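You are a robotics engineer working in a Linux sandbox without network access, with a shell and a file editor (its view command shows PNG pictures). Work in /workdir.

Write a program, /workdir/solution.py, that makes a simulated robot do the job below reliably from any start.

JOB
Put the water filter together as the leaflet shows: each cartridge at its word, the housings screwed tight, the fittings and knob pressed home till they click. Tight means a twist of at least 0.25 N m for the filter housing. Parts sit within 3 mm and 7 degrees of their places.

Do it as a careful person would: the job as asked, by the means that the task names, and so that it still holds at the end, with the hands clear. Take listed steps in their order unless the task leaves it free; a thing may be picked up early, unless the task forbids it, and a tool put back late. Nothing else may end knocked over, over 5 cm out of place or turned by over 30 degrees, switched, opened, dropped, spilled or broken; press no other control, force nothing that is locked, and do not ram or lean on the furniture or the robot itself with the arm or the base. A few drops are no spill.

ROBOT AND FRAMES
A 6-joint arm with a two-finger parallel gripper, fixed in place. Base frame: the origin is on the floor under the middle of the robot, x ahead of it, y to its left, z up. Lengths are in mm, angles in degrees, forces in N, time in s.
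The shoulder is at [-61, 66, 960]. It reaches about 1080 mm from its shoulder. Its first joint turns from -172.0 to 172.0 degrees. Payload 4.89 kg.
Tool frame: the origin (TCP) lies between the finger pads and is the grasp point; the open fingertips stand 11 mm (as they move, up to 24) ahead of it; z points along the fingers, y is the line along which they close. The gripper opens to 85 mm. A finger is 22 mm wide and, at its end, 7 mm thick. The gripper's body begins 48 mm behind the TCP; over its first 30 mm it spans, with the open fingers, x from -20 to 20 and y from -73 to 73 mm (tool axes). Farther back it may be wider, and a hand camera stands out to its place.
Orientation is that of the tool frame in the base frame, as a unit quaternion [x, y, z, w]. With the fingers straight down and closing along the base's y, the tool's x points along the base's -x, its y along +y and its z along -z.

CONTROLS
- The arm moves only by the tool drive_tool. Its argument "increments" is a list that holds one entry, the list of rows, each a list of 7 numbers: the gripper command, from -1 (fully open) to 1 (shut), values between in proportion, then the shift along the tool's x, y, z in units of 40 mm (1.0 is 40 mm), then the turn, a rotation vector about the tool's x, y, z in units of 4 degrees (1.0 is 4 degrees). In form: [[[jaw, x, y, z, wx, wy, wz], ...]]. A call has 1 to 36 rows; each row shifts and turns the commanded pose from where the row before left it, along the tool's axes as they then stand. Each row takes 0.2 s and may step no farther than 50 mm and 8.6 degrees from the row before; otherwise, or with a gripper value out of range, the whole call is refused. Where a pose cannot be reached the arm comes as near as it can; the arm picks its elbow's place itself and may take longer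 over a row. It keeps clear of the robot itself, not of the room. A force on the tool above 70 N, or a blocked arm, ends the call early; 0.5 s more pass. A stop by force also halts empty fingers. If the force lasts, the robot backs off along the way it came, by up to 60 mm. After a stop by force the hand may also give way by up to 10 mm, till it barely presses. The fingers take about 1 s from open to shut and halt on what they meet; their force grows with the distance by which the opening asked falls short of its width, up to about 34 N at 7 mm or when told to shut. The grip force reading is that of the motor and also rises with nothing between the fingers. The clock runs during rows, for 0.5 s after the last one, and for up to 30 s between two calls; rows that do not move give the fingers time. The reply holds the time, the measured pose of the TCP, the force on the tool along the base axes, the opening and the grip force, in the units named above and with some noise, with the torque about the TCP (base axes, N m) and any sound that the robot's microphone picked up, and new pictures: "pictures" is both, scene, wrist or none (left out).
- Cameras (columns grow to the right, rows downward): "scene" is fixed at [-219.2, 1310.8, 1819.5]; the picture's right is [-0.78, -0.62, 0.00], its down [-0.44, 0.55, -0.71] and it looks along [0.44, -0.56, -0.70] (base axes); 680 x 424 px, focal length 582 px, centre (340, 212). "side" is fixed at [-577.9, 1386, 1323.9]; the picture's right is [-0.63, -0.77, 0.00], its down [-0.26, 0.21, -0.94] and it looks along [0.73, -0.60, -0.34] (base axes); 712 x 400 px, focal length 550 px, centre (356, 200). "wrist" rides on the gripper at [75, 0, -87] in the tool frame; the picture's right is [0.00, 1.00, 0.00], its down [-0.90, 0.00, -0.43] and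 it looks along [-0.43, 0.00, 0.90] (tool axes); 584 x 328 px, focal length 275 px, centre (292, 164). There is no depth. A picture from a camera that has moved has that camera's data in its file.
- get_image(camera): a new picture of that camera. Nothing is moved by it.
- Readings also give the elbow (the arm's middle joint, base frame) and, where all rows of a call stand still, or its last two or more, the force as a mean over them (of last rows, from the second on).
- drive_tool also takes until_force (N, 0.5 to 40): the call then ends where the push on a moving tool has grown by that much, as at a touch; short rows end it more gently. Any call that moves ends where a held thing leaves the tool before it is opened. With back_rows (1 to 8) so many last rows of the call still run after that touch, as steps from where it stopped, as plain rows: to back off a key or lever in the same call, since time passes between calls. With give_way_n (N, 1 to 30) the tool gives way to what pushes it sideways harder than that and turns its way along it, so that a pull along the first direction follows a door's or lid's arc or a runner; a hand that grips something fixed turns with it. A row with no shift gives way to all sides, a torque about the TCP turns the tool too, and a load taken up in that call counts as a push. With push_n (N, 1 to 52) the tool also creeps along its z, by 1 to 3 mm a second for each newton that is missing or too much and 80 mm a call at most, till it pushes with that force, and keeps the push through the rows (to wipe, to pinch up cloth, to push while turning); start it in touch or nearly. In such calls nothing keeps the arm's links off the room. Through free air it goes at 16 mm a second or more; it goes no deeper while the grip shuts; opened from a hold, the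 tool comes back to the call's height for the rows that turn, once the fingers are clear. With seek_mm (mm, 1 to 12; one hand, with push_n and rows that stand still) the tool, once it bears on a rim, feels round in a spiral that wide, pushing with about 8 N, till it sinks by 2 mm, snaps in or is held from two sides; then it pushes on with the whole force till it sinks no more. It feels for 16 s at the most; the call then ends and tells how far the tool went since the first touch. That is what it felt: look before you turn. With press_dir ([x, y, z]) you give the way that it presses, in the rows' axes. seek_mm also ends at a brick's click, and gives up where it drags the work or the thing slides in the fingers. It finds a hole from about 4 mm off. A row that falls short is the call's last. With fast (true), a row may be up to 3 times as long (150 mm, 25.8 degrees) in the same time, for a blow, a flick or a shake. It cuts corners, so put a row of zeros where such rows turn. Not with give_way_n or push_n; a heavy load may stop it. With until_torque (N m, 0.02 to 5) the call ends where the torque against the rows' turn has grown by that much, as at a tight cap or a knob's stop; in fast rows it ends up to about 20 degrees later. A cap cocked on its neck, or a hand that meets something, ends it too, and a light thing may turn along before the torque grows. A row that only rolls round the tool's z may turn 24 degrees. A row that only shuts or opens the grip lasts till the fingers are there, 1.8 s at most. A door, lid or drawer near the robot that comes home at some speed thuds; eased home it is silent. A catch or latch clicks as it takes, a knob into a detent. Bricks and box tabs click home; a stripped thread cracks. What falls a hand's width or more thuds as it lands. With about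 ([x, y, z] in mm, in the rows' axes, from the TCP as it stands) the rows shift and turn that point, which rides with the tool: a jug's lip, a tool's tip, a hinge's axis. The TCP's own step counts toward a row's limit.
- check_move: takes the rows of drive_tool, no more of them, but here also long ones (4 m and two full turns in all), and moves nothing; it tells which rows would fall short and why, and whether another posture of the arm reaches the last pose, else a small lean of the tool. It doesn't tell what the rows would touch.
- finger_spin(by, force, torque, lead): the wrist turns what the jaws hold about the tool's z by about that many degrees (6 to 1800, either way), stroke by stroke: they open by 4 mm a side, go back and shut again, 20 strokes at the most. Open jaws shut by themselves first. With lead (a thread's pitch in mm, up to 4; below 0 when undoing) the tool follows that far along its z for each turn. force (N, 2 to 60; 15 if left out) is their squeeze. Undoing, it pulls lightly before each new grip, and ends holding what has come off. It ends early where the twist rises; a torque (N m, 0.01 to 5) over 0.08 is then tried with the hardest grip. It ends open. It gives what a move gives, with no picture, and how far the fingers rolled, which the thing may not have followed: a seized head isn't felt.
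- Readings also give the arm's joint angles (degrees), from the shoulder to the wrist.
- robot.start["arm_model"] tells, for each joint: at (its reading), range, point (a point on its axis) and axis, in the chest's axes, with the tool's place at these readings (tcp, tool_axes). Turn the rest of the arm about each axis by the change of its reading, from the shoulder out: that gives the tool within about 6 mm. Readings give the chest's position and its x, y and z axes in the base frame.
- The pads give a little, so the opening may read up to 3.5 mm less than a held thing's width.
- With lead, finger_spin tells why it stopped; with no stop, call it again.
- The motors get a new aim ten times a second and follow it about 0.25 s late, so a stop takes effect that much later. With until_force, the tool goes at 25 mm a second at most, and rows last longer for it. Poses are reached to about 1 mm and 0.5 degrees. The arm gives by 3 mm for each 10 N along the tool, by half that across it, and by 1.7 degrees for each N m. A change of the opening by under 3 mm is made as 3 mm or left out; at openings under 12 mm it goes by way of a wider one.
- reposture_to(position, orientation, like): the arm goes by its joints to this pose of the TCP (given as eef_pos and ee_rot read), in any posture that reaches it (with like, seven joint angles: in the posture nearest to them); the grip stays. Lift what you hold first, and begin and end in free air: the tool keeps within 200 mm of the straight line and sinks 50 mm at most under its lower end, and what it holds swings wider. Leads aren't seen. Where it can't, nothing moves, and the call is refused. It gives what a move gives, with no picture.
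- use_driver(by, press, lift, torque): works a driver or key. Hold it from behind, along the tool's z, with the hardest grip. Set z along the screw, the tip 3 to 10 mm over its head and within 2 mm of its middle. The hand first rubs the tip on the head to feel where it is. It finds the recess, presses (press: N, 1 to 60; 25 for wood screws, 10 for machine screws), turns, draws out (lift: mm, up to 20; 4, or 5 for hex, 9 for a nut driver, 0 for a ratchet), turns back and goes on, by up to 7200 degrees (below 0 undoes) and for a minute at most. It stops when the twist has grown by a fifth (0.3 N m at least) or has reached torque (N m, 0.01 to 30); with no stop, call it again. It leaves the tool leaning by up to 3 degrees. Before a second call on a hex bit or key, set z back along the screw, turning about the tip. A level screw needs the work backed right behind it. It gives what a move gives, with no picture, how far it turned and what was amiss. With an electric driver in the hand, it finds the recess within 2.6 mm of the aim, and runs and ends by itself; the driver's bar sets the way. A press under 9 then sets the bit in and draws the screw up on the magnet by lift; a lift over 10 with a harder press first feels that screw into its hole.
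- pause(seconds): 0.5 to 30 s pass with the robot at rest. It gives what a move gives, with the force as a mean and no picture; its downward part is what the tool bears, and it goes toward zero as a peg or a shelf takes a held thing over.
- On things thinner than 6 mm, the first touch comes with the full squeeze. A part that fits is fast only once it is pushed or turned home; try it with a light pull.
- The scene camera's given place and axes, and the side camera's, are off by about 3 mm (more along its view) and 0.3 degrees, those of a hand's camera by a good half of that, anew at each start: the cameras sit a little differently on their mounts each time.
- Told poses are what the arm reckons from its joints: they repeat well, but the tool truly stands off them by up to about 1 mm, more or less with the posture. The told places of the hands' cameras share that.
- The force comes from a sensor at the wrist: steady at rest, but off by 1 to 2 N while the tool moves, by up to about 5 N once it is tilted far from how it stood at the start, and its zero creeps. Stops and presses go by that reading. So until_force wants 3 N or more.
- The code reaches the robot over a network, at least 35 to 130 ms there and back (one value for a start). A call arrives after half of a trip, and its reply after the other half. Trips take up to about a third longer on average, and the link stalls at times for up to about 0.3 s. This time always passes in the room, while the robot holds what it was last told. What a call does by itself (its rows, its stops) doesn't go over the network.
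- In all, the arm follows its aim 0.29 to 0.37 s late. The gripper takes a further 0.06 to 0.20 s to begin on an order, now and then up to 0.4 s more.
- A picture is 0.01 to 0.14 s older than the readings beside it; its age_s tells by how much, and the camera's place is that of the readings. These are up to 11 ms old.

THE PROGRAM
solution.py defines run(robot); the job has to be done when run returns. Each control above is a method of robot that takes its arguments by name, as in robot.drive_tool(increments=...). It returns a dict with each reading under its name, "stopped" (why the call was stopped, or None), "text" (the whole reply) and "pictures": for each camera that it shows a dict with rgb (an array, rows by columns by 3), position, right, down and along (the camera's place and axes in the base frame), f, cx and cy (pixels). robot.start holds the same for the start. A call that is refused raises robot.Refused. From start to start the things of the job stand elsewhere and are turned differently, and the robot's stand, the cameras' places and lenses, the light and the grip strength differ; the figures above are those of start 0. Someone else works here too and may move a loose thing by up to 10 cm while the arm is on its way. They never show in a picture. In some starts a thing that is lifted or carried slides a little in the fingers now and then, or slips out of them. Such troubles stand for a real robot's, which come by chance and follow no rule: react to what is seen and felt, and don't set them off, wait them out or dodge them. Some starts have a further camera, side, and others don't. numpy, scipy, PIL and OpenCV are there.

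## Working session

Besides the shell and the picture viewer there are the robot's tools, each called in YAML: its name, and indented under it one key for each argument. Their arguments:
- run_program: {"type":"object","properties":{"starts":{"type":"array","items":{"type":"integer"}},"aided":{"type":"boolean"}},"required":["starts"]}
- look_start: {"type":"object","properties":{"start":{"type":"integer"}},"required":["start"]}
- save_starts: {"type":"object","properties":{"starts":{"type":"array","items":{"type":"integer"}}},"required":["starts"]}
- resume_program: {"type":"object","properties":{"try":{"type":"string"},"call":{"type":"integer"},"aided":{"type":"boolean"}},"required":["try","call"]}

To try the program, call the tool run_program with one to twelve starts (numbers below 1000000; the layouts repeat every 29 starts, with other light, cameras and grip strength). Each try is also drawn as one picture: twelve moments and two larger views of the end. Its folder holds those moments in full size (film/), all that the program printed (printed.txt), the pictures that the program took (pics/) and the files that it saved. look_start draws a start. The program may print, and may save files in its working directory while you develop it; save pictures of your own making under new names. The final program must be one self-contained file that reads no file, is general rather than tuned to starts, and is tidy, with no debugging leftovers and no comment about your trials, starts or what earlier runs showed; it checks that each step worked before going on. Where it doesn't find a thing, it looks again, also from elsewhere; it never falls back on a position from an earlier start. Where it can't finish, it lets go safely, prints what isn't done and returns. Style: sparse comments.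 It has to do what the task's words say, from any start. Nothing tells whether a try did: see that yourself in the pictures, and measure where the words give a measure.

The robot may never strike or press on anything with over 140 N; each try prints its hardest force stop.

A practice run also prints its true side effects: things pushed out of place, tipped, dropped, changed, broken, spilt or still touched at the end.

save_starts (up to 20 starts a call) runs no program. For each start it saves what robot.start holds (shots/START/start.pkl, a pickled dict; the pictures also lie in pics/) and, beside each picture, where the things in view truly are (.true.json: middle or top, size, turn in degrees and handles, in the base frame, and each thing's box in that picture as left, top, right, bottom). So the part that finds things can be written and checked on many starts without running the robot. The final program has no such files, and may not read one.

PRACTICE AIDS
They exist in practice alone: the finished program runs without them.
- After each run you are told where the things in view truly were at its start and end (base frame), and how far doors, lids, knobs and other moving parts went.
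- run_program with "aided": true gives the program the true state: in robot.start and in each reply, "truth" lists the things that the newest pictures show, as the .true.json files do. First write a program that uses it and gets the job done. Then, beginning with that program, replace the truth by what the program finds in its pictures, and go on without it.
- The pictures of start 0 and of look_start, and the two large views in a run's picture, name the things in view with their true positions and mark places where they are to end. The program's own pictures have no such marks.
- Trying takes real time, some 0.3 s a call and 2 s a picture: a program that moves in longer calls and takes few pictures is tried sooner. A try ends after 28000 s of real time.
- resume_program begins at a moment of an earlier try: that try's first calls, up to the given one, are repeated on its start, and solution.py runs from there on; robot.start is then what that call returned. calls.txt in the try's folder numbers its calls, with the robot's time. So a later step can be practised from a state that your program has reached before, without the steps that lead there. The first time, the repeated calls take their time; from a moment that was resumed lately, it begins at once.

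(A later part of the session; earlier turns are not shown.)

run_program:
  starts: [1008,1009,1010,1011,1012,1013,1014,1015]

```text
start 1008: the program ran to its end; ended at 1050 s after 367 calls; force stops 0; side effects: none; picture: runs/039_start1008/film.png
truly, at the start (base frame, mm): filter base middle [560.0, -477.0, 767.0], turned 180.0 degrees; housing seal middle [571.0, -313.0, 755.0], turned -178.0 degrees; silt cartridge middle [749.0, -626.0, 783.0], turned -101.0 degrees; housing seal middle [483.0, -317.0, 755.0], turned -178.0 degrees; carbon cartridge middle [776.0, -491.0, 783.0], turned 97.0 degrees; housing seal middle [395.0, -320.0, 755.0], turned -178.0 degrees; mineral cartridge middle [676.0, -604.0, 783.0], turned -149.0 degrees; link tube middle [180.0, -491.0, 763.0], turned -163.0 degrees; link tube middle [308.0, -322.0, 763.0], turned -31.0 degrees; filter housing middle [809.0, -365.0, 768.0], turned -7.0 degrees; filter housing middle [848.0, -450.0, 789.0], turned -176.0 degrees; filter housing middle [868.0, -593.0, 768.0], turned 99.0 degrees; inlet elbow middle [193.0, -322.0, 748.0], turned 168.0 degrees; drain stopper middle [176.0, -417.0, 748.0], turned 77.0 degrees; pressure gauge middle [575.0, -633.0, 758.0], turned -147.0 degrees; filter spout middle [380.0, -592.0, 749.0], turned 78.0 degrees
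truly, at the end (base frame, mm): filter base middle [560.0, -478.0, 767.0], turned 180.0 degrees; housing seal middle [645.0, -510.0, 771.0], turned 179.0 degrees; silt cartridge middle [646.0, -510.0, 811.0], turned -86.0 degrees; housing seal middle [559.0, -510.0, 771.0], turned -149.0 degrees; carbon cartridge middle [560.0, -509.0, 811.0], turned 52.0 degrees; housing seal middle [473.0, -509.0, 771.0], turned -149.0 degrees; mineral cartridge middle [474.0, -509.0, 811.0], turned -119.0 degrees; link tube middle [507.0, -435.0, 791.0], turned 0.0 degrees; link tube middle [614.0, -436.0, 791.0], turned 0.0 degrees; filter housing middle [560.0, -510.0, 823.0], turned -129.0 degrees; filter housing middle [646.0, -510.0, 823.0], turned -151.0 degrees; filter housing middle [474.0, -509.0, 823.0], turned 142.0 degrees; inlet elbow middle [699.0, -436.0, 787.0], turned -178.0 degrees; drain stopper middle [660.0, -436.0, 782.0], turned 15.0 degrees; pressure gauge middle [560.0, -436.0, 786.0], turned -180.0 degrees; filter spout middle [429.0, -416.0, 832.0], turned 179.0 degrees
The water filter is assembled.

start 1009: the program ran to its end; ended at 905 s after 309 calls; force stops 0; side effects: none; picture: runs/039_start1009/film.png
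truly, at the start (base frame, mm): filter base middle [410.0, -527.0, 767.0], turned -180.0 degrees; housing seal middle [503.0, -387.0, 755.0], turned -177.0 degrees; silt cartridge middle [682.0, -694.0, 783.0], turned -171.0 degrees; housing seal middle [415.0, -391.0, 755.0], turned -177.0 degrees; carbon cartridge middle [620.0, -397.0, 783.0], turned -31.0 degrees; housing seal middle [327.0, -395.0, 755.0], turned -177.0 degrees; mineral cartridge middle [582.0, -658.0, 783.0], turned 158.0 degrees; link tube middle [388.0, -664.0, 763.0], turned -115.0 degrees; link tube middle [50.0, -583.0, 763.0], turned -39.0 degrees; filter housing middle [719.0, -408.0, 768.0], turned 109.0 degrees; filter housing middle [674.0, -527.0, 768.0], turned 167.0 degrees; filter housing middle [681.0, -618.0, 789.0], turned 178.0 degrees; inlet elbow middle [283.0, -665.0, 748.0], turned -106.0 degrees; drain stopper middle [180.0, -694.0, 748.0], turned 83.0 degrees; pressure gauge middle [254.0, -351.0, 758.0], turned 166.0 degrees; filter spout middle [123.0, -363.0, 749.0], turned 139.0 degrees
truly, at the end (base frame, mm): filter base middle [409.0, -527.0, 767.0], turned 179.0 degrees; housing seal middle [495.0, -559.0, 771.0], turned -179.0 degrees; silt cartridge middle [495.0, -559.0, 811.0], turned -171.0 degrees; housing seal middle [409.0, -558.0, 771.0], turned 172.0 degrees; carbon cartridge middle [409.0, -559.0, 811.0], turned -46.0 degrees; housing seal middle [323.0, -557.0, 771.0], turned 157.0 degrees; mineral cartridge middle [323.0, -558.0, 811.0], turned 127.0 degrees; link tube middle [464.0, -485.0, 791.0], turned 0.0 degrees; link tube middle [356.0, -484.0, 791.0], turned -1.0 degrees; filter housing middle [323.0, -558.0, 823.0], turned 99.0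 degrees; filter housing middle [409.0, -559.0, 823.0], turned 99.0 degrees; filter housing middle [495.0, -559.0, 823.0], turned 156.0 degrees; inlet elbow middle [548.0, -486.0, 787.0], turned 178.0 degrees; drain stopper middle [510.0, -486.0, 782.0], turned 99.0 degrees; pressure gauge middle [410.0, -485.0, 786.0], turned 179.0 degrees; filter spout middle [279.0, -465.0, 832.0], turned 178.0 degrees
The water filter is assembled.

start 1010: the program ran to its end; ended at 1158 s after 406 calls; force stops 0; side effects: none; picture: runs/039_start1010/film.png
truly, at the start (base frame, mm): filter base middle [445.0, -574.0, 767.0], turned 180.0 degrees; housing seal middle [591.0, -423.0, 755.0], turned 176.0 degrees; silt cartridge middle [514.0, -694.0, 783.0], turned -45.0 degrees; housing seal middle [503.0, -417.0, 755.0], turned 176.0 degrees; carbon cartridge middle [670.0, -450.0, 783.0], turned 159.0 degrees; housing seal middle [415.0, -410.0, 755.0], turned 176.0 degrees; mineral cartridge middle [665.0, -557.0, 783.0], turned -171.0 degrees; link tube middle [250.0, -421.0, 763.0], turned -54.0 degrees; link tube middle [445.0, -685.0, 763.0], turned -65.0 degrees; filter housing middle [755.0, -445.0, 789.0], turned 176.0 degrees; filter housing middle [762.0, -563.0, 768.0], turned 6.0 degrees; filter housing middle [749.0, -722.0, 768.0], turned 149.0 degrees; inlet elbow middle [112.0, -567.0, 748.0], turned -148.0 degrees; drain stopper middle [296.0, -719.0, 748.0], turned -102.0 degrees; pressure gauge middle [305.0, -443.0, 758.0], turned -171.0 degrees; filter spout middle [162.0, -446.0, 749.0], turned 119.0 degrees
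truly, at the end (base frame, mm): filter base middle [445.0, -574.0, 767.0], turned 180.0 degrees; housing seal middle [359.0, -606.0, 771.0], turned 142.0 degrees; silt cartridge middle [531.0, -607.0, 811.0], turned -29.0 degrees; housing seal middle [531.0, -607.0, 771.0], turned 100.0 degrees; carbon cartridge middle [445.0, -606.0, 811.0], turned 115.0 degrees; housing seal middle [444.0, -607.0, 771.0], turned 113.0 degrees; mineral cartridge middle [359.0, -605.0, 811.0], turned -171.0 degrees; link tube middle [391.0, -532.0, 791.0], turned 180.0 degrees; link tube middle [499.0, -532.0, 791.0], turned 180.0 degrees; filter housing middle [359.0, -605.0, 823.0], turned 94.0 degrees; filter housing middle [445.0, -606.0, 823.0], turned -142.0 degrees; filter housing middle [531.0, -606.0, 823.0], turned 12.0 degrees; inlet elbow middle [584.0, -532.0, 787.0], turned -178.0 degrees; drain stopper middle [545.0, -532.0, 782.0], turned 24.0 degrees; pressure gauge middle [445.0, -532.0, 786.0], turned -177.0 degrees; filter spout middle [315.0, -512.0, 832.0], turned 178.0 degrees
The water filter is assembled.

start 1011: the program ran to its end; ended at 1123 s after 382 calls; force stops 0; side effects: none; picture: runs/039_start1011/film.png
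truly, at the start (base frame, mm): filter base middle [512.0, -569.0, 767.0], turned -176.0 degrees; housing seal middle [602.0, -435.0, 755.0], turned 175.0 degrees; silt cartridge middle [640.0, -714.0, 783.0], turned -10.0 degrees; housing seal middle [514.0, -427.0, 755.0], turned 175.0 degrees; carbon cartridge middle [713.0, -437.0, 783.0], turned -160.0 degrees; housing seal middle [427.0, -419.0, 755.0], turned 175.0 degrees; mineral cartridge middle [717.0, -690.0, 783.0], turned -88.0 degrees; link tube middle [162.0, -636.0, 747.0], turned -21.0 degrees; link tube middle [360.0, -385.0, 763.0], turned 97.0 degrees; filter housing middle [816.0, -484.0, 768.0], turned 46.0 degrees; filter housing middle [734.0, -606.0, 768.0], turned -167.0 degrees; filter housing middle [809.0, -729.0, 768.0], turned -57.0 degrees; inlet elbow middle [196.0, -724.0, 748.0], turned -126.0 degrees; drain stopper middle [127.0, -538.0, 748.0], turned 93.0 degrees; pressure gauge middle [181.0, -431.0, 758.0], turned -89.0 degrees; filter spout middle [359.0, -743.0, 749.0], turned 115.0 degrees
truly, at the end (base frame, mm): filter base middle [511.0, -568.0, 767.0], turned -176.0 degrees; housing seal middle [599.0, -594.0, 771.0], turned 173.0 degrees; silt cartridge middle [599.0, -594.0, 811.0], turned 4.0 degrees; housing seal middle [513.0, -600.0, 771.0], turned 175.0 degrees; carbon cartridge middle [514.0, -599.0, 811.0], turned -145.0 degrees; housing seal middle [428.0, -606.0, 771.0], turned 176.0 degrees; mineral cartridge middle [428.0, -606.0, 811.0], turned -87.0 degrees; link tube middle [455.0, -530.0, 791.0], turned 4.0 degrees; link tube middle [563.0, -523.0, 791.0], turned 4.0 degrees; filter housing middle [428.0, -606.0, 823.0], turned 103.0 degrees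; filter housing middle [599.0, -594.0, 823.0], turned 101.0 degrees; filter housing middle [513.0, -600.0, 823.0], turned -140.0 degrees; inlet elbow middle [647.0, -517.0, 787.0], turned -178.0 degrees; drain stopper middle [608.0, -519.0, 782.0], turned 87.0 degrees; pressure gauge middle [508.0, -526.0, 786.0], turned -176.0 degrees; filter spout middle [376.0, -516.0, 832.0], turned -176.0 degrees
The water filter is assembled.

start 1012: the program ran to its end; ended at 1081 s after 371 calls; force stops 0; side effects: none; picture: runs/039_start1012/film.png
truly, at the start (base frame, mm): filter base middle [415.0, 519.0, 767.0], turned -89.0 degrees; housing seal middle [261.0, 631.0, 755.0], turned -91.0 degrees; silt cartridge middle [537.0, 699.0, 783.0], turned -116.0 degrees; housing seal middle [260.0, 543.0, 755.0], turned -91.0 degrees; carbon cartridge middle [304.0, 729.0, 783.0], turned -86.0 degrees; housing seal middle [258.0, 455.0, 755.0], turned -91.0 degrees; mineral cartridge middle [545.0, 608.0, 783.0], turned -94.0 degrees; link tube middle [491.0, 166.0, 763.0], turned -125.0 degrees; link tube middle [249.0, 351.0, 763.0], turned 91.0 degrees; filter housing middle [266.0, 815.0, 789.0], turned -109.0 degrees; filter housing middle [433.0, 839.0, 768.0], turned -76.0 degrees; filter housing middle [575.0, 799.0, 768.0], turned -131.0 degrees; inlet elbow middle [572.0, 530.0, 748.0], turned -156.0 degrees; drain stopper middle [581.0, 334.0, 748.0], turned 155.0 degrees; pressure gauge middle [561.0, 452.0, 758.0], turned -122.0 degrees; filter spout middle [288.0, 240.0, 749.0], turned -168.0 degrees
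truly, at the end (base frame, mm): filter base middle [415.0, 518.0, 767.0], turned -89.0 degrees; housing seal middle [446.0, 605.0, 771.0], turned -89.0 degrees; silt cartridge middle [446.0, 605.0, 811.0], turned -101.0 degrees; housing seal middle [447.0, 518.0, 771.0], turned -75.0 degrees; carbon cartridge middle [447.0, 519.0, 811.0], turned -100.0 degrees; housing seal middle [448.0, 432.0, 771.0], turned -76.0 degrees; mineral cartridge middle [448.0, 432.0, 811.0], turned -94.0 degrees; link tube middle [373.0, 463.0, 791.0], turned 90.0 degrees; link tube middle [372.0, 570.0, 791.0], turned -89.0 degrees; filter housing middle [448.0, 432.0, 823.0], turned -118.0 degrees; filter housing middle [446.0, 604.0, 823.0], turned 173.0 degrees; filter housing middle [447.0, 518.0, 823.0], turned -114.0 degrees; inlet elbow middle [371.0, 656.0, 787.0], turned -89.0 degrees; drain stopper middle [371.0, 617.0, 782.0], turned -166.0 degrees; pressure gauge middle [373.0, 517.0, 786.0], turned -89.0 degrees; filter spout middle [356.0, 386.0, 832.0], turned -90.0 degrees
The water filter is assembled.

start 1013: the program ran to its end; ended at 993 s after 327 calls; force stops 0; side effects: none; picture: runs/039_start1013/film.png
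truly, at the start (base frame, mm): filter base middle [520.0, -474.0, 767.0], turned 179.0 degrees; housing seal middle [608.0, -335.0, 755.0], turned -178.0 degrees; silt cartridge middle [581.0, -634.0, 783.0], turned -27.0 degrees; housing seal middle [520.0, -338.0, 755.0], turned -178.0 degrees; carbon cartridge middle [705.0, -345.0, 783.0], turned 169.0 degrees; housing seal middle [432.0, -342.0, 755.0], turned -178.0 degrees; mineral cartridge middle [714.0, -469.0, 783.0], turned 62.0 degrees; link tube middle [388.0, -601.0, 763.0], turned -114.0 degrees; link tube middle [328.0, -626.0, 763.0], turned -167.0 degrees; filter housing middle [815.0, -393.0, 768.0], turned 141.0 degrees; filter housing middle [788.0, -500.0, 789.0], turned -178.0 degrees; filter housing middle [735.0, -621.0, 768.0], turned 11.0 degrees; inlet elbow middle [221.0, -658.0, 748.0], turned 19.0 degrees; drain stopper middle [115.0, -356.0, 748.0], turned 105.0 degrees; pressure gauge middle [294.0, -332.0, 758.0], turned -135.0 degrees; filter spout middle [369.0, -461.0, 768.0], turned 13.0 degrees
truly, at the end (base frame, mm): filter base middle [519.0, -474.0, 767.0], turned 179.0 degrees; housing seal middle [604.0, -508.0, 771.0], turned 157.0 degrees; silt cartridge middle [605.0, -507.0, 811.0], turned -42.0 degrees; housing seal middle [518.0, -507.0, 771.0], turned 153.0 degrees; carbon cartridge middle [519.0, -506.0, 811.0], turned 124.0 degrees; housing seal middle [432.0, -505.0, 771.0], turned 152.0 degrees; mineral cartridge middle [433.0, -505.0, 811.0], turned 16.0 degrees; link tube middle [573.0, -432.0, 791.0], turned 179.0 degrees; link tube middle [465.0, -431.0, 791.0], turned 179.0 degrees; filter housing middle [433.0, -505.0, 823.0], turned 104.0 degrees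; filter housing middle [605.0, -507.0, 823.0], turned 127.0 degrees; filter housing middle [519.0, -506.0, 823.0], turned 113.0 degrees; inlet elbow middle [658.0, -434.0, 787.0], turned 178.0 degrees; drain stopper middle [619.0, -433.0, 782.0], turned 90.0 degrees; pressure gauge middle [519.0, -432.0, 786.0], turned 180.0 degrees; filter spout middle [389.0, -412.0, 832.0], turned 179.0 degrees
The water filter is assembled.

start 1014: the program ran to its end; ended at 967 s after 328 calls; force stops 0; side effects: none; picture: runs/039_start1014/film.png
truly, at the start (base frame, mm): filter base middle [502.0, -516.0, 767.0], turned -177.0 degrees; housing seal middle [638.0, -385.0, 755.0], turned -179.0 degrees; silt cartridge middle [690.0, -653.0, 783.0], turned 148.0 degrees; housing seal middle [550.0, -387.0, 755.0], turned -179.0 degrees; carbon cartridge middle [718.0, -375.0, 783.0], turned 163.0 degrees; housing seal middle [462.0, -389.0, 755.0], turned -179.0 degrees; mineral cartridge middle [703.0, -499.0, 783.0], turned 175.0 degrees; link tube middle [303.0, -674.0, 763.0], turned 127.0 degrees; link tube middle [144.0, -484.0, 763.0], turned 11.0 degrees; filter housing middle [818.0, -397.0, 789.0], turned 170.0 degrees; filter housing middle [802.0, -494.0, 768.0], turned -155.0 degrees; filter housing middle [817.0, -638.0, 768.0], turned -104.0 degrees; inlet elbow middle [345.0, -362.0, 748.0], turned -57.0 degrees; drain stopper middle [568.0, -666.0, 748.0], turned -15.0 degrees; pressure gauge middle [263.0, -334.0, 758.0], turned -175.0 degrees; filter spout middle [147.0, -377.0, 749.0], turned -25.0 degrees
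truly, at the end (base frame, mm): filter base middle [500.0, -515.0, 767.0], turned -177.0 degrees; housing seal middle [416.0, -551.0, 771.0], turned 119.0 degrees; silt cartridge middle [587.0, -543.0, 811.0], turned 117.0 degrees; housing seal middle [587.0, -542.0, 771.0], turned 164.0 degrees; carbon cartridge middle [501.0, -547.0, 811.0], turned 118.0 degrees; housing seal middle [501.0, -547.0, 771.0], turned 152.0 degrees; mineral cartridge middle [415.0, -552.0, 811.0], turned 115.0 degrees; link tube middle [550.0, -470.0, 791.0], turned -177.0 degrees; link tube middle [444.0, -476.0, 791.0], turned 3.0 degrees; filter housing middle [415.0, -551.0, 823.0], turned 108.0 degrees; filter housing middle [501.0, -547.0, 823.0], turned 98.0 degrees; filter housing middle [587.0, -543.0, 823.0], turned 101.0 degrees; inlet elbow middle [636.0, -466.0, 787.0], turned -177.0 degrees; drain stopper middle [597.0, -468.0, 782.0], turned 94.0 degrees; pressure gauge middle [498.0, -473.0, 786.0], turned -177.0 degrees; filter spout middle [366.0, -461.0, 832.0], turned -177.0 degrees
The water filter is assembled.

start 1015: the program ran to its end; ended at 1040 s after 368 calls; force stops 0; side effects: none; picture: runs/039_start1015/film.png
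truly, at the start (base frame, mm): filter base middle [416.0, 556.0, 767.0], turned -91.0 degrees; housing seal middle [283.0, 648.0, 755.0], turned -90.0 degrees; silt cartridge middle [501.0, 748.0, 783.0], turned -12.0 degrees; housing seal middle [283.0, 560.0, 755.0], turned -90.0 degrees; carbon cartridge middle [259.0, 729.0, 783.0], turned 12.0 degrees; housing seal middle [283.0, 472.0, 755.0], turned -90.0 degrees; mineral cartridge middle [425.0, 746.0, 783.0], turned -101.0 degrees; link tube middle [550.0, 570.0, 763.0], turned 7.0 degrees; link tube middle [546.0, 442.0, 763.0], turned -20.0 degrees; filter housing middle [280.0, 848.0, 768.0], turned 126.0 degrees; filter housing middle [406.0, 868.0, 768.0], turned -74.0 degrees; filter housing middle [537.0, 866.0, 768.0], turned 50.0 degrees; inlet elbow middle [560.0, 162.0, 748.0], turned 125.0 degrees; drain stopper middle [555.0, 509.0, 748.0], turned 143.0 degrees; pressure gauge middle [545.0, 645.0, 758.0], turned 11.0 degrees; filter spout middle [331.0, 311.0, 749.0], turned -128.0 degrees
truly, at the end (base frame, mm): filter base middle [416.0, 555.0, 767.0], turned -91.0 degrees; housing seal middle [450.0, 640.0, 771.0], turned -107.0 degrees; silt cartridge middle [450.0, 640.0, 811.0], turned 18.0 degrees; housing seal middle [448.0, 553.0, 771.0], turned -61.0 degrees; carbon cartridge middle [448.0, 554.0, 811.0], turned 26.0 degrees; housing seal middle [446.0, 467.0, 771.0], turned -73.0 degrees; mineral cartridge middle [446.0, 468.0, 811.0], turned -71.0 degrees; link tube middle [375.0, 609.0, 791.0], turned -92.0 degrees; link tube middle [373.0, 502.0, 791.0], turned 89.0 degrees; filter housing middle [450.0, 640.0, 823.0], turned 173.0 degrees; filter housing middle [446.0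, 468.0, 823.0], turned -146.0 degrees; filter housing middle [448.0, 554.0, 823.0], turned -52.0 degrees; inlet elbow middle [377.0, 694.0, 787.0], turned -87.0 degrees; drain stopper middle [376.0, 656.0, 782.0], turned -176.0 degrees; pressure gauge middle [374.0, 556.0, 786.0], turned -91.0 degrees; filter spout middle [352.0, 425.0, 832.0], turned -92.0 degrees
The water filter is assembled.
```

```bash
cd /workdir/runs; for s in 1008 1009 1010 1011 1012 1013 1014 1015; do f=039_start$s/log.txt; echo "$s dropped $(grep -c '^dropped' $f) seek $(grep -c '^seek' $f) review $(grep -c '^REVIEW' $f) hitch $(grep -c '^HITCH' $f) cuts $(grep -c '^travel cut' $f) snaps $(grep '^press' $f | grep -c snap) slid $(grep -c SLID $f) carries $(grep -c '^CARRY' $f) twists $(grep '^stroke' $f | awk '$3>0.24{printf "%s ",$3}')"; done
```

```text
1008 dropped 0 seek 1 review 0 hitch 0 cuts 0 snaps 5 slid 0 carries 24 twists 0.64 0.4 0.44 
1009 dropped 0 seek 0 review 0 hitch 0 cuts 0 snaps 5 slid 0 carries 21 twists 0.46 0.48 0.43 
1010 dropped 0 seek 0 review 0 hitch 0 cuts 2 snaps 5 slid 0 carries 25 twists 0.52 0.42 0.39 
1011 dropped 1 seek 2 review 1 hitch 0 cuts 0 snaps 5 slid 0 carries 25 twists 0.37 0.35 0.37 
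1012 dropped 0 seek 0 review 0 hitch 0 cuts 0 snaps 5 slid 2 carries 24 twists 0.4 0.57 0.65 
1013 dropped 0 seek 0 review 0 hitch 0 cuts 0 snaps 5 slid 0 carries 22 twists 0.39 0.56 0.4 
1014 dropped 0 seek 1 review 0 hitch 0 cuts 0 snaps 5 slid 0 carries 22 twists 0.46 0.41 0.35 
1015 dropped 0 seek 0 review 0 hitch 0 cuts 0 snaps 5 slid 1 carries 21 twists 0.41 0.35 0.44 
```

View /workdir/runs/039_start1010/film.png

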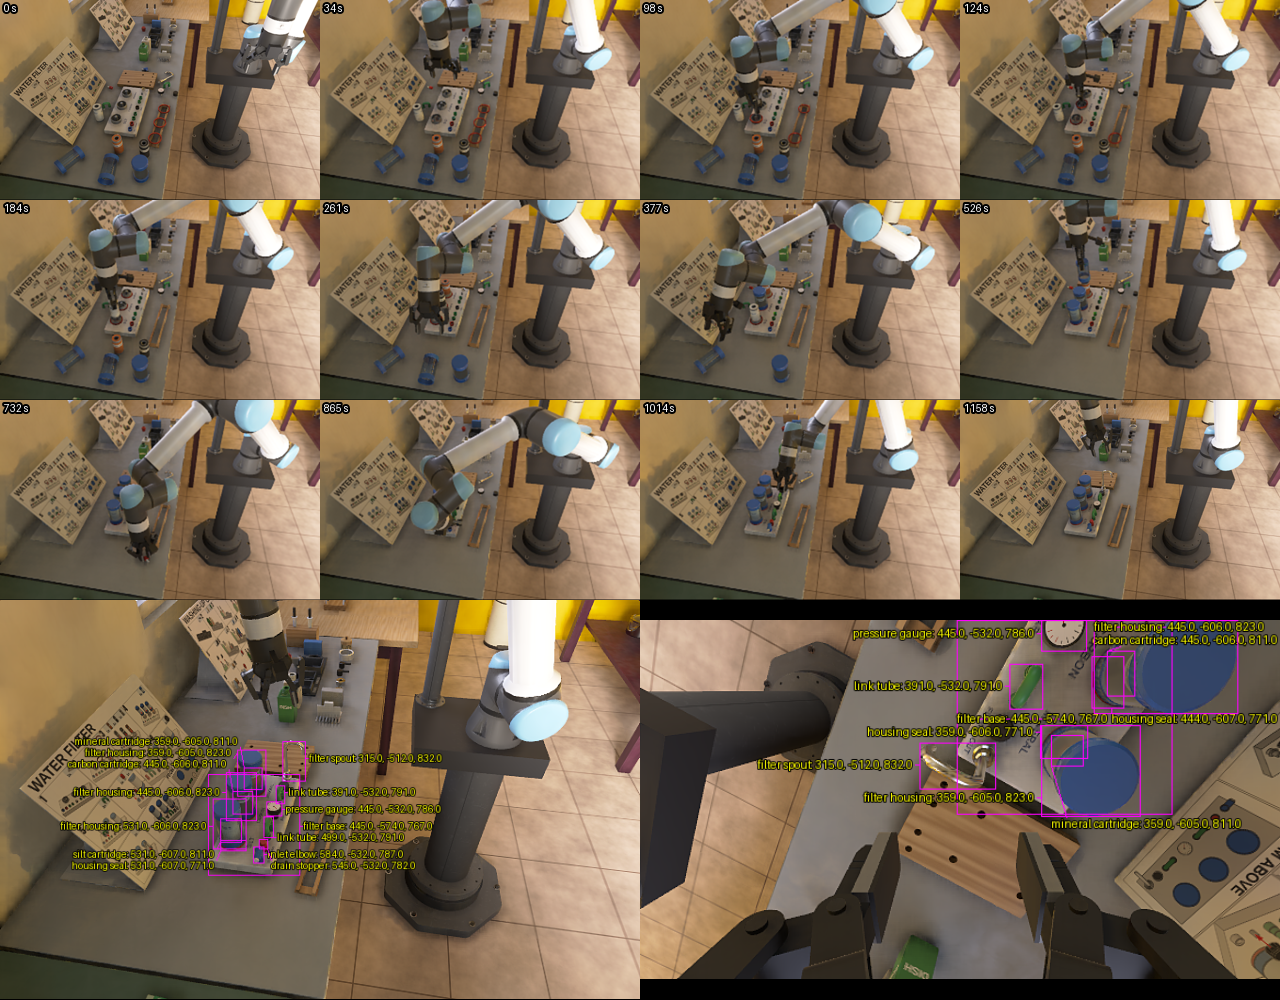

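```bash
cd /workdir/runs/039_start1010; ls film | tail -5; ls pics | sort -n | tail -4; python3 - <<'EOF'
import cv2,glob
fs=sorted(glob.glob('pics/*_wrist.png'),key=lambda f:int(f.split('/')[1].split('_')[0]))
im=cv2.imread('film.png')[620:860,880:1200]
a=cv2.resize(im,None,fx=2.5,fy=2.5,interpolation=cv2.INTER_CUBIC)
b=cv2.resize(cv2.imread(fs[-1]),(1068,600),interpolation=cv2.INTER_CUBIC)
import numpy as np
cv2.imwrite('/tmp/v.png',np.hstack([a,b]))
EOF
grep -n "knob" log.txt | cut -c1-220; tail -12 log.txt | cut -c1-200
```

```text
07_526s.png
08_732s.png
09_865s.png
10_1014s.png
11_1158s.png
458_wrist.json
458_wrist.png
459_wrist.json
459_wrist.png
14:survey [('leaf', 1.0), ('bloc', 0.64), ('rack', 0.48), ('hous', 0.67), ('hous', 0.68), ('hous', 0.6), ('mine', 0.64), ('carb', 0.9), ('silt', 0.82), ('seal', 0.78), ('seal', 0.77), ('seal', 0.78), ('link', 0.73), ('li
519:CARRY knob (array([ 154.9, -204.4,   -0.5]), 'tilt', 0.1, 'yaw', 0.1) to (array([ 98., -42.,  30.]), 'tilt', 0.0, 'yaw', -90.0) seated cost 15.3 gape 32.9 tilts [30. 30.]
521:confirm knob 0.68 [-0.2  0.6 -0. ] 0.0
523:confirm knob 0.57 [-0.1  1.  -0. ] 0.0
524:pick knob short 0.9 None opening 25.6 25.9 F [ 1.28 -1.27  0.63]
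529:load knob 0.84 [-0.1  0.  -0.1][ 0.2 -0.1 -0.1] slid 0.85 [-0.   0.1 -0.2][ 0.5 -0.1 -0.3] 
531:insert knob 0 0
534:load knob 0.73 [0.1 0.2 0. ][ 0.5 -0.1 -0.3] slid 0.74 [0.  0.3 0.2][ 1.  -0.2 -0.6] 
536:insert knob 3 0
543:seated knob 0.72 1 [ 0.1 -0.8  0.2  0. ]
546:seated knob 0.75 1 [ 0.2 -0.3  0.4  0. ]
550:seated knob 0.73 1 [ 0.1 -1.3  0.3  0. ]
551:DONE knob 1050.5
base 0.76 84 [ 0.2 -0.2  0.1] -0.02
seated spout 0.46 3 [0.9 1.1 6.4 4.8]
view 153 [ 272. -562.  871.] 1132.4
base 0.6 90 [ 0.1  0.1 -0. ] 0.08
press 26 [-3.4 -1.2  4.2] stopped in row 9: the force on the tool changed by as much as was asked; the commanded pose now lies on the row's line, as far along as the tool got [-1.3 -1.1  2.3] ['heard:
view 154 [ 274. -556.  874.] 1144.4
view 155 [ 252. -551.  947.] 1146.9
view 156 [ 315. -533.  968.] 1148.8
base 0.97 44 [ 0.5 -0.3  0.2] -0.02
seated spout 0.54 3 [ 0.1  1.   0.9 -1. ]
DONE spout 1148.8
checkpoint 16 1148.8
```

View /tmp/v.png

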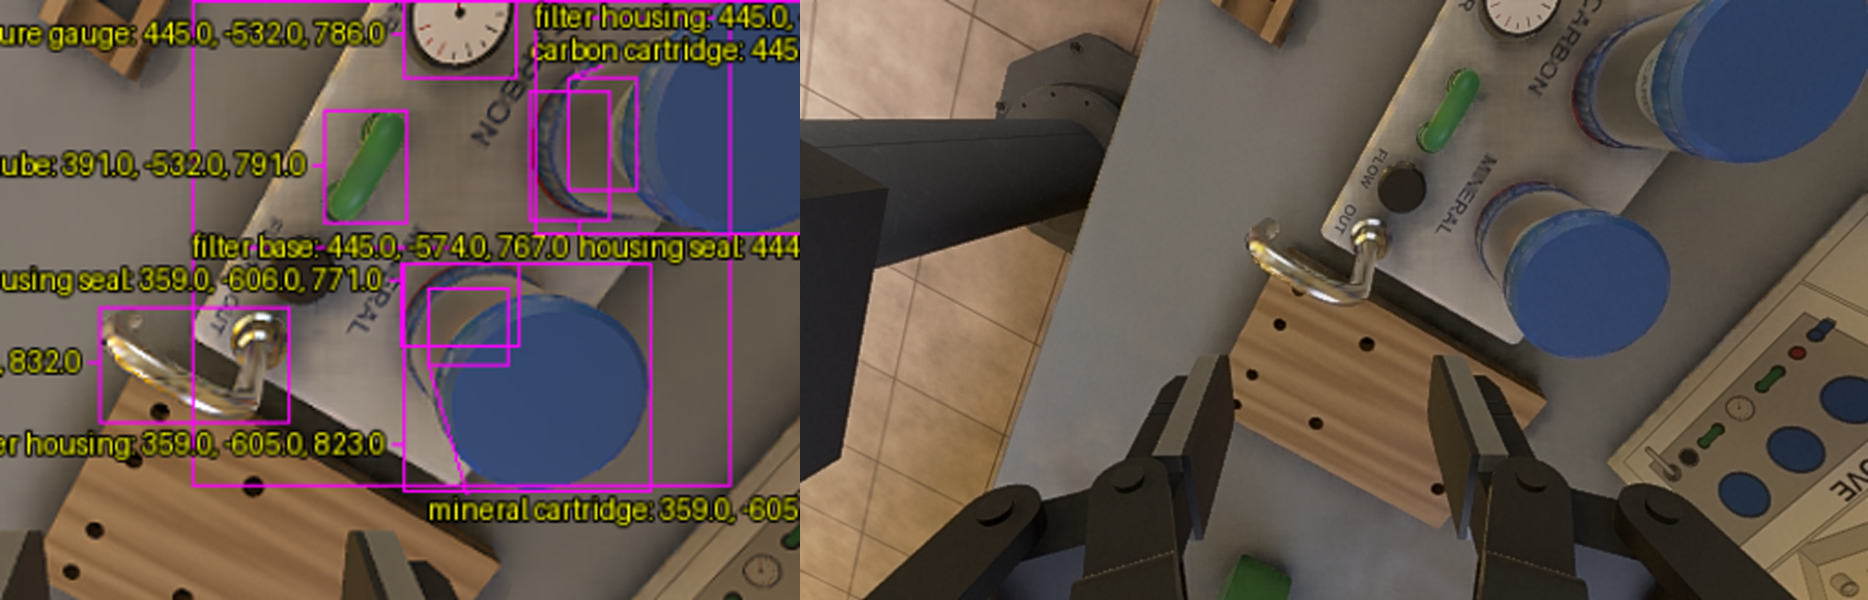

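```bash
cd /workdir/runs/039_start1010; grep -n -A18 "travel cut" log.txt | grep -i "travel cut\|joint angles\|elbow:" | cut -c1-330
```

```text
183:travel cut t: 365.2
190-joint angles: [-58.3, 60.3, 0.0, 48.2, 135.5, 76.2, 154.9]
191-elbow: [259.9, -309.9, 1171.0]
246:travel cut t: 509.5
253-joint angles: [-41.8, 50.1, 0.0, 48.9, 98.8, 90.1, -12.4]
254-elbow: [308.1, -212.0, 1232.9]
```

run_program:
  starts: [1016,1017,1018,1019,1020,1021,1022,1023]

```text
start 1016: the program ran to its end; ended at 950 s after 344 calls; force stops 0; side effects: none; picture: runs/040_start1016/film.png
truly, at the start (base frame, mm): filter base middle [478.0, -464.0, 767.0], turned -178.0 degrees; housing seal middle [507.0, -328.0, 755.0], turned 177.0 degrees; silt cartridge middle [555.0, -626.0, 783.0], turned -133.0 degrees; housing seal middle [419.0, -324.0, 755.0], turned 177.0 degrees; carbon cartridge middle [663.0, -307.0, 783.0], turned 41.0 degrees; housing seal middle [332.0, -319.0, 755.0], turned 177.0 degrees; mineral cartridge middle [665.0, -480.0, 783.0], turned -180.0 degrees; link tube middle [76.0, -426.0, 763.0], turned 72.0 degrees; link tube middle [169.0, -293.0, 763.0], turned -159.0 degrees; filter housing middle [774.0, -331.0, 789.0], turned 175.0 degrees; filter housing middle [751.0, -436.0, 768.0], turned 177.0 degrees; filter housing middle [702.0, -604.0, 768.0], turned 0.0 degrees; inlet elbow middle [142.0, -359.0, 748.0], turned 82.0 degrees; drain stopper middle [360.0, -586.0, 748.0], turned 60.0 degrees; pressure gauge middle [131.0, -678.0, 758.0], turned -116.0 degrees; filter spout middle [59.0, -621.0, 749.0], turned 56.0 degrees
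truly, at the end (base frame, mm): filter base middle [477.0, -464.0, 767.0], turned -178.0 degrees; housing seal middle [565.0, -493.0, 771.0], turned 165.0 degrees; silt cartridge middle [564.0, -493.0, 811.0], turned -104.0 degrees; housing seal middle [478.0, -496.0, 771.0], turned -154.0 degrees; carbon cartridge middle [478.0, -496.0, 811.0], turned 41.0 degrees; housing seal middle [393.0, -500.0, 771.0], turned -152.0 degrees; mineral cartridge middle [392.0, -500.0, 811.0], turned 180.0 degrees; link tube middle [421.0, -424.0, 791.0], turned -178.0 degrees; link tube middle [530.0, -420.0, 791.0], turned 2.0 degrees; filter housing middle [393.0, -500.0, 823.0], turned 109.0 degrees; filter housing middle [565.0, -493.0, 823.0], turned 100.0 degrees; filter housing middle [479.0, -496.0, 823.0], turned -94.0 degrees; inlet elbow middle [614.0, -416.0, 787.0], turned -176.0 degrees; drain stopper middle [576.0, -418.0, 782.0], turned 32.0 degrees; pressure gauge middle [476.0, -422.0, 786.0], turned -177.0 degrees; filter spout middle [345.0, -409.0, 832.0], turned -179.0 degrees
The water filter is assembled.

start 1017: the program ran to its end; ended at 1009 s after 394 calls; force stops 0; side effects: none; picture: runs/040_start1017/film.png
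truly, at the start (base frame, mm): filter base middle [427.0, 560.0, 767.0], turned -90.0 degrees; housing seal middle [264.0, 629.0, 755.0], turned -86.0 degrees; silt cartridge middle [557.0, 642.0, 783.0], turned -57.0 degrees; housing seal middle [270.0, 541.0, 755.0], turned -86.0 degrees; carbon cartridge middle [290.0, 741.0, 783.0], turned -121.0 degrees; housing seal middle [276.0, 453.0, 755.0], turned -86.0 degrees; mineral cartridge middle [494.0, 774.0, 783.0], turned -61.0 degrees; link tube middle [571.0, 488.0, 763.0], turned -27.0 degrees; link tube middle [438.0, 193.0, 763.0], turned 87.0 degrees; filter housing middle [343.0, 859.0, 789.0], turned -110.0 degrees; filter housing middle [472.0, 875.0, 789.0], turned -97.0 degrees; filter housing middle [551.0, 865.0, 768.0], turned 89.0 degrees; inlet elbow middle [573.0, 169.0, 748.0], turned -59.0 degrees; drain stopper middle [331.0, 439.0, 748.0], turned -87.0 degrees; pressure gauge middle [601.0, 288.0, 758.0], turned 43.0 degrees; filter spout middle [301.0, 227.0, 749.0], turned -71.0 degrees
truly, at the end (base frame, mm): filter base middle [427.0, 560.0, 767.0], turned -90.0 degrees; housing seal middle [459.0, 645.0, 771.0], turned -105.0 degrees; silt cartridge middle [460.0, 645.0, 811.0], turned -27.0 degrees; housing seal middle [458.0, 560.0, 771.0], turned -73.0 degrees; carbon cartridge middle [459.0, 559.0, 811.0], turned -106.0 degrees; housing seal middle [458.0, 473.0, 771.0], turned -72.0 degrees; mineral cartridge middle [458.0, 473.0, 811.0], turned -46.0 degrees; link tube middle [385.0, 613.0, 791.0], turned -90.0 degrees; link tube middle [384.0, 505.0, 791.0], turned -91.0 degrees; filter housing middle [458.0, 473.0, 823.0], turned -101.0 degrees; filter housing middle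 [459.0, 559.0, 823.0], turned -104.0 degrees; filter housing middle [459.0, 645.0, 823.0], turned 173.0 degrees; inlet elbow middle [385.0, 698.0, 787.0], turned -88.0 degrees; drain stopper middle [385.0, 660.0, 782.0], turned -173.0 degrees; pressure gauge middle [385.0, 560.0, 786.0], turned -89.0 degrees; filter spout middle [365.0, 430.0, 832.0], turned -94.0 degrees
The water filter is assembled.

start 1018: the program ran to its end; ended at 1365 s after 501 calls; force stops 0; side effects: none; picture: runs/040_start1018/film.png
truly, at the start (base frame, mm): filter base middle [469.0, -458.0, 767.0], turned -179.0 degrees; housing seal middle [565.0, -318.0, 755.0], turned 175.0 degrees; silt cartridge middle [545.0, -589.0, 783.0], turned -106.0 degrees; housing seal middle [478.0, -311.0, 755.0], turned 175.0 degrees; carbon cartridge middle [659.0, -353.0, 783.0], turned -69.0 degrees; housing seal middle [390.0, -304.0, 755.0], turned 175.0 degrees; mineral cartridge middle [669.0, -437.0, 783.0], turned 9.0 degrees; link tube middle [104.0, -305.0, 763.0], turned -150.0 degrees; link tube middle [81.0, -410.0, 763.0], turned 119.0 degrees; filter housing middle [762.0, -355.0, 768.0], turned -170.0 degrees; filter housing middle [775.0, -476.0, 768.0], turned -109.0 degrees; filter housing middle [754.0, -672.0, 768.0], turned 141.0 degrees; inlet elbow middle [218.0, -373.0, 748.0], turned 29.0 degrees; drain stopper middle [427.0, -618.0, 748.0], turned -35.0 degrees; pressure gauge middle [297.0, -335.0, 758.0], turned -38.0 degrees; filter spout middle [84.0, -534.0, 749.0], turned 52.0 degrees
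truly, at the end (base frame, mm): filter base middle [470.0, -459.0, 767.0], turned -179.0 degrees; housing seal middle [558.0, -489.0, 771.0], turned 163.0 degrees; silt cartridge middle [557.0, -489.0, 811.0], turned -136.0 degrees; housing seal middle [471.0, -492.0, 771.0], turned 152.0 degrees; carbon cartridge middle [472.0, -491.0, 811.0], turned -114.0 degrees; housing seal middle [385.0, -493.0, 771.0], turned 137.0 degrees; mineral cartridge middle [385.0, -493.0, 811.0], turned 34.0 degrees; link tube middle [524.0, -416.0, 791.0], turned 1.0 degrees; link tube middle [415.0, -419.0, 791.0], turned -179.0 degrees; filter housing middle [557.0, -490.0, 823.0], turned 55.0 degrees; filter housing middle [471.0, -491.0, 823.0], turned 131.0 degrees; filter housing middle [385.0, -493.0, 823.0], turned 96.0 degrees; inlet elbow middle [608.0, -414.0, 787.0], turned -177.0 degrees; drain stopper middle [570.0, -415.0, 782.0], turned 88.0 degrees; pressure gauge middle [470.0, -417.0, 786.0], turned -179.0 degrees; filter spout middle [338.0, -401.0, 832.0], turned -179.0 degrees
The water filter is assembled.

start 1019: the program ran to its end; ended at 968 s after 332 calls; force stops 0; side effects: none; picture: runs/040_start1019/film.png
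truly, at the start (base frame, mm): filter base middle [410.0, 394.0, 767.0], turned -92.0 degrees; housing seal middle [283.0, 498.0, 755.0], turned -90.0 degrees; silt cartridge middle [580.0, 617.0, 783.0], turned -114.0 degrees; housing seal middle [283.0, 410.0, 755.0], turned -90.0 degrees; carbon cartridge middle [293.0, 618.0, 783.0], turned -84.0 degrees; housing seal middle [283.0, 322.0, 755.0], turned -90.0 degrees; mineral cartridge middle [426.0, 600.0, 783.0], turned -54.0 degrees; link tube middle [590.0, 138.0, 763.0], turned 92.0 degrees; link tube middle [545.0, 391.0, 763.0], turned 173.0 degrees; filter housing middle [330.0, 704.0, 768.0], turned -91.0 degrees; filter housing middle [410.0, 723.0, 789.0], turned -103.0 degrees; filter housing middle [527.0, 742.0, 768.0], turned 68.0 degrees; inlet elbow middle [215.0, 328.0, 748.0], turned -2.0 degrees; drain stopper middle [357.0, 53.0, 748.0], turned 66.0 degrees; pressure gauge middle [572.0, 501.0, 758.0], turned 106.0 degrees; filter spout middle [550.0, 261.0, 749.0], turned 98.0 degrees
truly, at the end (base frame, mm): filter base middle [411.0, 394.0, 767.0], turned -93.0 degrees; housing seal middle [447.0, 478.0, 771.0], turned -106.0 degrees; silt cartridge middle [446.0, 478.0, 811.0], turned -69.0 degrees; housing seal middle [442.0, 392.0, 771.0], turned -60.0 degrees; carbon cartridge middle [443.0, 392.0, 811.0], turned -115.0 degrees; housing seal middle [439.0, 307.0, 771.0], turned -60.0 degrees; mineral cartridge middle [439.0, 306.0, 811.0], turned -39.0 degrees; link tube middle [366.0, 342.0, 791.0], turned 87.0 degrees; link tube middle [371.0, 448.0, 791.0], turned -93.0 degrees; filter housing middle [443.0, 392.0, 823.0], turned 33.0 degrees; filter housing middle [447.0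, 478.0, 823.0], turned -77.0 degrees; filter housing middle [439.0, 306.0, 823.0], turned -40.0 degrees; inlet elbow middle [375.0, 534.0, 787.0], turned -90.0 degrees; drain stopper middle [373.0, 495.0, 782.0], turned 104.0 degrees; pressure gauge middle [369.0, 395.0, 786.0], turned -92.0 degrees; filter spout middle [344.0, 265.0, 832.0], turned -92.0 degrees
The water filter is assembled.

start 1020: the program ran to its end; ended at 924 s after 321 calls; force stops 0; side effects: none; picture: runs/040_start1020/film.png
truly, at the start (base frame, mm): filter base middle [442.0, -525.0, 767.0], turned 179.0 degrees; housing seal middle [491.0, -374.0, 755.0], turned 176.0 degrees; silt cartridge middle [649.0, -652.0, 783.0], turned 141.0 degrees; housing seal middle [403.0, -368.0, 755.0], turned 176.0 degrees; carbon cartridge middle [626.0, -362.0, 783.0], turned 174.0 degrees; housing seal middle [315.0, -362.0, 755.0], turned 176.0 degrees; mineral cartridge middle [668.0, -544.0, 783.0], turned 29.0 degrees; link tube middle [76.0, -579.0, 763.0], turned 167.0 degrees; link tube middle [169.0, -704.0, 763.0], turned 110.0 degrees; filter housing middle [731.0, -385.0, 768.0], turned 137.0 degrees; filter housing middle [768.0, -548.0, 768.0], turned 123.0 degrees; filter housing middle [755.0, -695.0, 768.0], turned -120.0 degrees; inlet elbow middle [123.0, -548.0, 748.0], turned 5.0 degrees; drain stopper middle [236.0, -694.0, 748.0], turned -166.0 degrees; pressure gauge middle [360.0, -680.0, 758.0], turned -143.0 degrees; filter spout middle [91.0, -473.0, 755.0], turned 10.0 degrees
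truly, at the end (base frame, mm): filter base middle [441.0, -524.0, 767.0], turned 179.0 degrees; housing seal middle [526.0, -558.0, 771.0], turned 179.0 degrees; silt cartridge middle [525.0, -558.0, 811.0], turned 156.0 degrees; housing seal middle [440.0, -556.0, 771.0], turned -167.0 degrees; carbon cartridge middle [440.0, -556.0, 811.0], turned -170.0 degrees; housing seal middle [354.0, -554.0, 771.0], turned -172.0 degrees; mineral cartridge middle [354.0, -554.0, 811.0], turned 29.0 degrees; link tube middle [388.0, -480.0, 791.0], turned -1.0 degrees; link tube middle [495.0, -483.0, 791.0], turned 179.0 degrees; filter housing middle [354.0, -554.0, 823.0], turned 98.0 degrees; filter housing middle [440.0, -556.0, 823.0], turned 78.0 degrees; filter housing middle [526.0, -558.0, 823.0], turned 96.0 degrees; inlet elbow middle [580.0, -485.0, 787.0], turned 179.0 degrees; drain stopper middle [541.0, -484.0, 782.0], turned 104.0 degrees; pressure gauge middle [441.0, -482.0, 786.0], turned 179.0 degrees; filter spout middle [311.0, -460.0, 832.0], turned 178.0 degrees
The water filter is assembled.

start 1021: the program ran to its end; ended at 1056 s after 372 calls; force stops 0; side effects: none; picture: runs/040_start1021/film.png
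truly, at the start (base frame, mm): filter base middle [484.0, -525.0, 767.0], turned 180.0 degrees; housing seal middle [652.0, -394.0, 755.0], turned -178.0 degrees; silt cartridge middle [678.0, -639.0, 783.0], turned 117.0 degrees; housing seal middle [564.0, -397.0, 755.0], turned -178.0 degrees; carbon cartridge middle [680.0, -486.0, 783.0], turned -103.0 degrees; housing seal middle [476.0, -400.0, 755.0], turned -178.0 degrees; mineral cartridge middle [688.0, -565.0, 783.0], turned -2.0 degrees; link tube middle [69.0, -636.0, 763.0], turned 121.0 degrees; link tube middle [107.0, -400.0, 763.0], turned -53.0 degrees; filter housing middle [767.0, -387.0, 768.0], turned 86.0 degrees; filter housing middle [781.0, -516.0, 768.0], turned 40.0 degrees; filter housing middle [781.0, -632.0, 768.0], turned -25.0 degrees; inlet elbow middle [197.0, -385.0, 748.0], turned -55.0 degrees; drain stopper middle [92.0, -528.0, 748.0], turned -128.0 degrees; pressure gauge middle [298.0, -551.0, 758.0], turned -136.0 degrees; filter spout middle [181.0, -660.0, 749.0], turned -36.0 degrees
truly, at the end (base frame, mm): filter base middle [484.0, -525.0, 767.0], turned 180.0 degrees; housing seal middle [398.0, -556.0, 771.0], turned 138.0 degrees; silt cartridge middle [570.0, -558.0, 811.0], turned 87.0 degrees; housing seal middle [570.0, -558.0, 771.0], turned -179.0 degrees; carbon cartridge middle [484.0, -558.0, 811.0], turned -133.0 degrees; housing seal middle [484.0, -557.0, 771.0], turned 153.0 degrees; mineral cartridge middle [398.0, -557.0, 811.0], turned -47.0 degrees; link tube middle [430.0, -483.0, 791.0], turned 180.0 degrees; link tube middle [539.0, -484.0, 791.0], turned 0.0 degrees; filter housing middle [398.0, -557.0, 823.0], turned 99.0 degrees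; filter housing middle [484.0, -557.0, 823.0], turned 85.0 degrees; filter housing middle [570.0, -558.0, 823.0], turned 81.0 degrees; inlet elbow middle [623.0, -484.0, 787.0], turned -179.0 degrees; drain stopper middle [584.0, -484.0, 782.0], turned 59.0 degrees; pressure gauge middle [484.0, -483.0, 786.0], turned -180.0 degrees; filter spout middle [354.0, -464.0, 832.0], turned 179.0 degrees
The water filter is assembled.

start 1022: the program ran to its end; ended at 809 s after 285 calls; force stops 0; side effects: none; picture: runs/040_start1022/film.png
truly, at the start (base frame, mm): filter base middle [413.0, 492.0, 767.0], turned -88.0 degrees; housing seal middle [265.0, 524.0, 755.0], turned -85.0 degrees; silt cartridge middle [558.0, 609.0, 783.0], turned -2.0 degrees; housing seal middle [272.0, 436.0, 755.0], turned -85.0 degrees; carbon cartridge middle [303.0, 685.0, 783.0], turned -105.0 degrees; housing seal middle [279.0, 349.0, 755.0], turned -85.0 degrees; mineral cartridge middle [432.0, 715.0, 783.0], turned -57.0 degrees; link tube middle [578.0, 290.0, 763.0], turned -147.0 degrees; link tube middle [473.0, 105.0, 763.0], turned 17.0 degrees; filter housing middle [319.0, 799.0, 768.0], turned -20.0 degrees; filter housing middle [432.0, 794.0, 789.0], turned -70.0 degrees; filter housing middle [549.0, 802.0, 789.0], turned -118.0 degrees; inlet elbow middle [279.0, 249.0, 748.0], turned 79.0 degrees; drain stopper middle [565.0, 534.0, 748.0], turned 58.0 degrees; pressure gauge middle [479.0, 298.0, 766.0], turned -90.0 degrees; filter spout middle [540.0, 428.0, 749.0], turned 37.0 degrees
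truly, at the end (base frame, mm): filter base middle [413.0, 492.0, 767.0], turned -88.0 degrees; housing seal middle [442.0, 578.0, 771.0], turned -87.0 degrees; silt cartridge middle [442.0, 579.0, 811.0], turned 28.0 degrees; housing seal middle [446.0, 493.0, 771.0], turned -87.0 degrees; carbon cartridge middle [445.0, 493.0, 811.0], turned -105.0 degrees; housing seal middle [449.0, 407.0, 771.0], turned -88.0 degrees; mineral cartridge middle [448.0, 407.0, 811.0], turned -72.0 degrees; link tube middle [369.0, 543.0, 791.0], turned -88.0 degrees; link tube middle [373.0, 436.0, 791.0], turned 92.0 degrees; filter housing middle [448.0, 407.0, 823.0], turned -153.0 degrees; filter housing middle [445.0, 493.0, 823.0], turned -74.0 degrees; filter housing middle [442.0, 579.0, 823.0], turned -137.0 degrees; inlet elbow middle [365.0, 628.0, 787.0], turned -86.0 degrees; drain stopper middle [367.0, 590.0, 782.0], turned -163.0 degrees; pressure gauge middle [371.0, 490.0, 786.0], turned -87.0 degrees; filter spout middle [357.0, 359.0, 832.0], turned -88.0 degrees
The water filter is assembled.

start 1023: the program ran to its end; ended at 1193 s after 407 calls; force stops 0; side effects: none; picture: runs/040_start1023/film.png
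truly, at the start (base frame, mm): filter base middle [509.0, -579.0, 767.0], turned 180.0 degrees; housing seal middle [607.0, -431.0, 755.0], turned 174.0 degrees; silt cartridge middle [587.0, -725.0, 783.0], turned 23.0 degrees; housing seal middle [520.0, -422.0, 755.0], turned 174.0 degrees; carbon cartridge middle [732.0, -484.0, 783.0], turned 63.0 degrees; housing seal middle [432.0, -413.0, 755.0], turned 174.0 degrees; mineral cartridge middle [702.0, -596.0, 783.0], turned -162.0 degrees; link tube middle [114.0, -544.0, 763.0], turned 117.0 degrees; link tube middle [306.0, -721.0, 763.0], turned -127.0 degrees; filter housing middle [820.0, -436.0, 768.0], turned -111.0 degrees; filter housing middle [811.0, -563.0, 768.0], turned -87.0 degrees; filter housing middle [733.0, -703.0, 768.0], turned 53.0 degrees; inlet elbow middle [412.0, -700.0, 748.0], turned 41.0 degrees; drain stopper middle [136.0, -490.0, 748.0], turned -29.0 degrees; pressure gauge middle [127.0, -704.0, 758.0], turned 58.0 degrees; filter spout middle [329.0, -455.0, 749.0], turned -69.0 degrees
truly, at the end (base frame, mm): filter base middle [526.0, -602.0, 767.0], turned 162.0 degrees; housing seal middle [434.0, -608.0, 771.0], turned 30.0 degrees; silt cartridge middle [598.0, -658.0, 811.0], turned 6.0 degrees; housing seal middle [517.0, -633.0, 771.0], turned 101.0 degrees; carbon cartridge middle [516.0, -632.0, 811.0], turned 30.0 degrees; housing seal middle [599.0, -658.0, 771.0], turned 170.0 degrees; mineral cartridge middle [434.0, -606.0, 811.0], turned -180.0 degrees; link tube middle [486.0, -545.0, 791.0], turned 163.0 degrees; link tube middle [589.0, -578.0, 791.0], turned 163.0 degrees; filter housing middle [434.0, -607.0, 823.0], turned 113.0 degrees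; filter housing middle [598.0, -659.0, 823.0], turned 66.0 degrees; filter housing middle [516.0, -633.0, 823.0], turned 38.0 degrees; inlet elbow middle [135.0, -534.0, 748.0], turned 45.0 degrees; drain stopper middle [634.0, -592.0, 782.0], turned 116.0 degrees; pressure gauge middle [127.0, -704.0, 758.0], turned 58.0 degrees; filter spout middle [329.0, -455.0, 749.0], turned -69.0 degrees
Stopped: the elbow lies where it cannot be gripped
Not done: elbow, gauge, knob, spout
```

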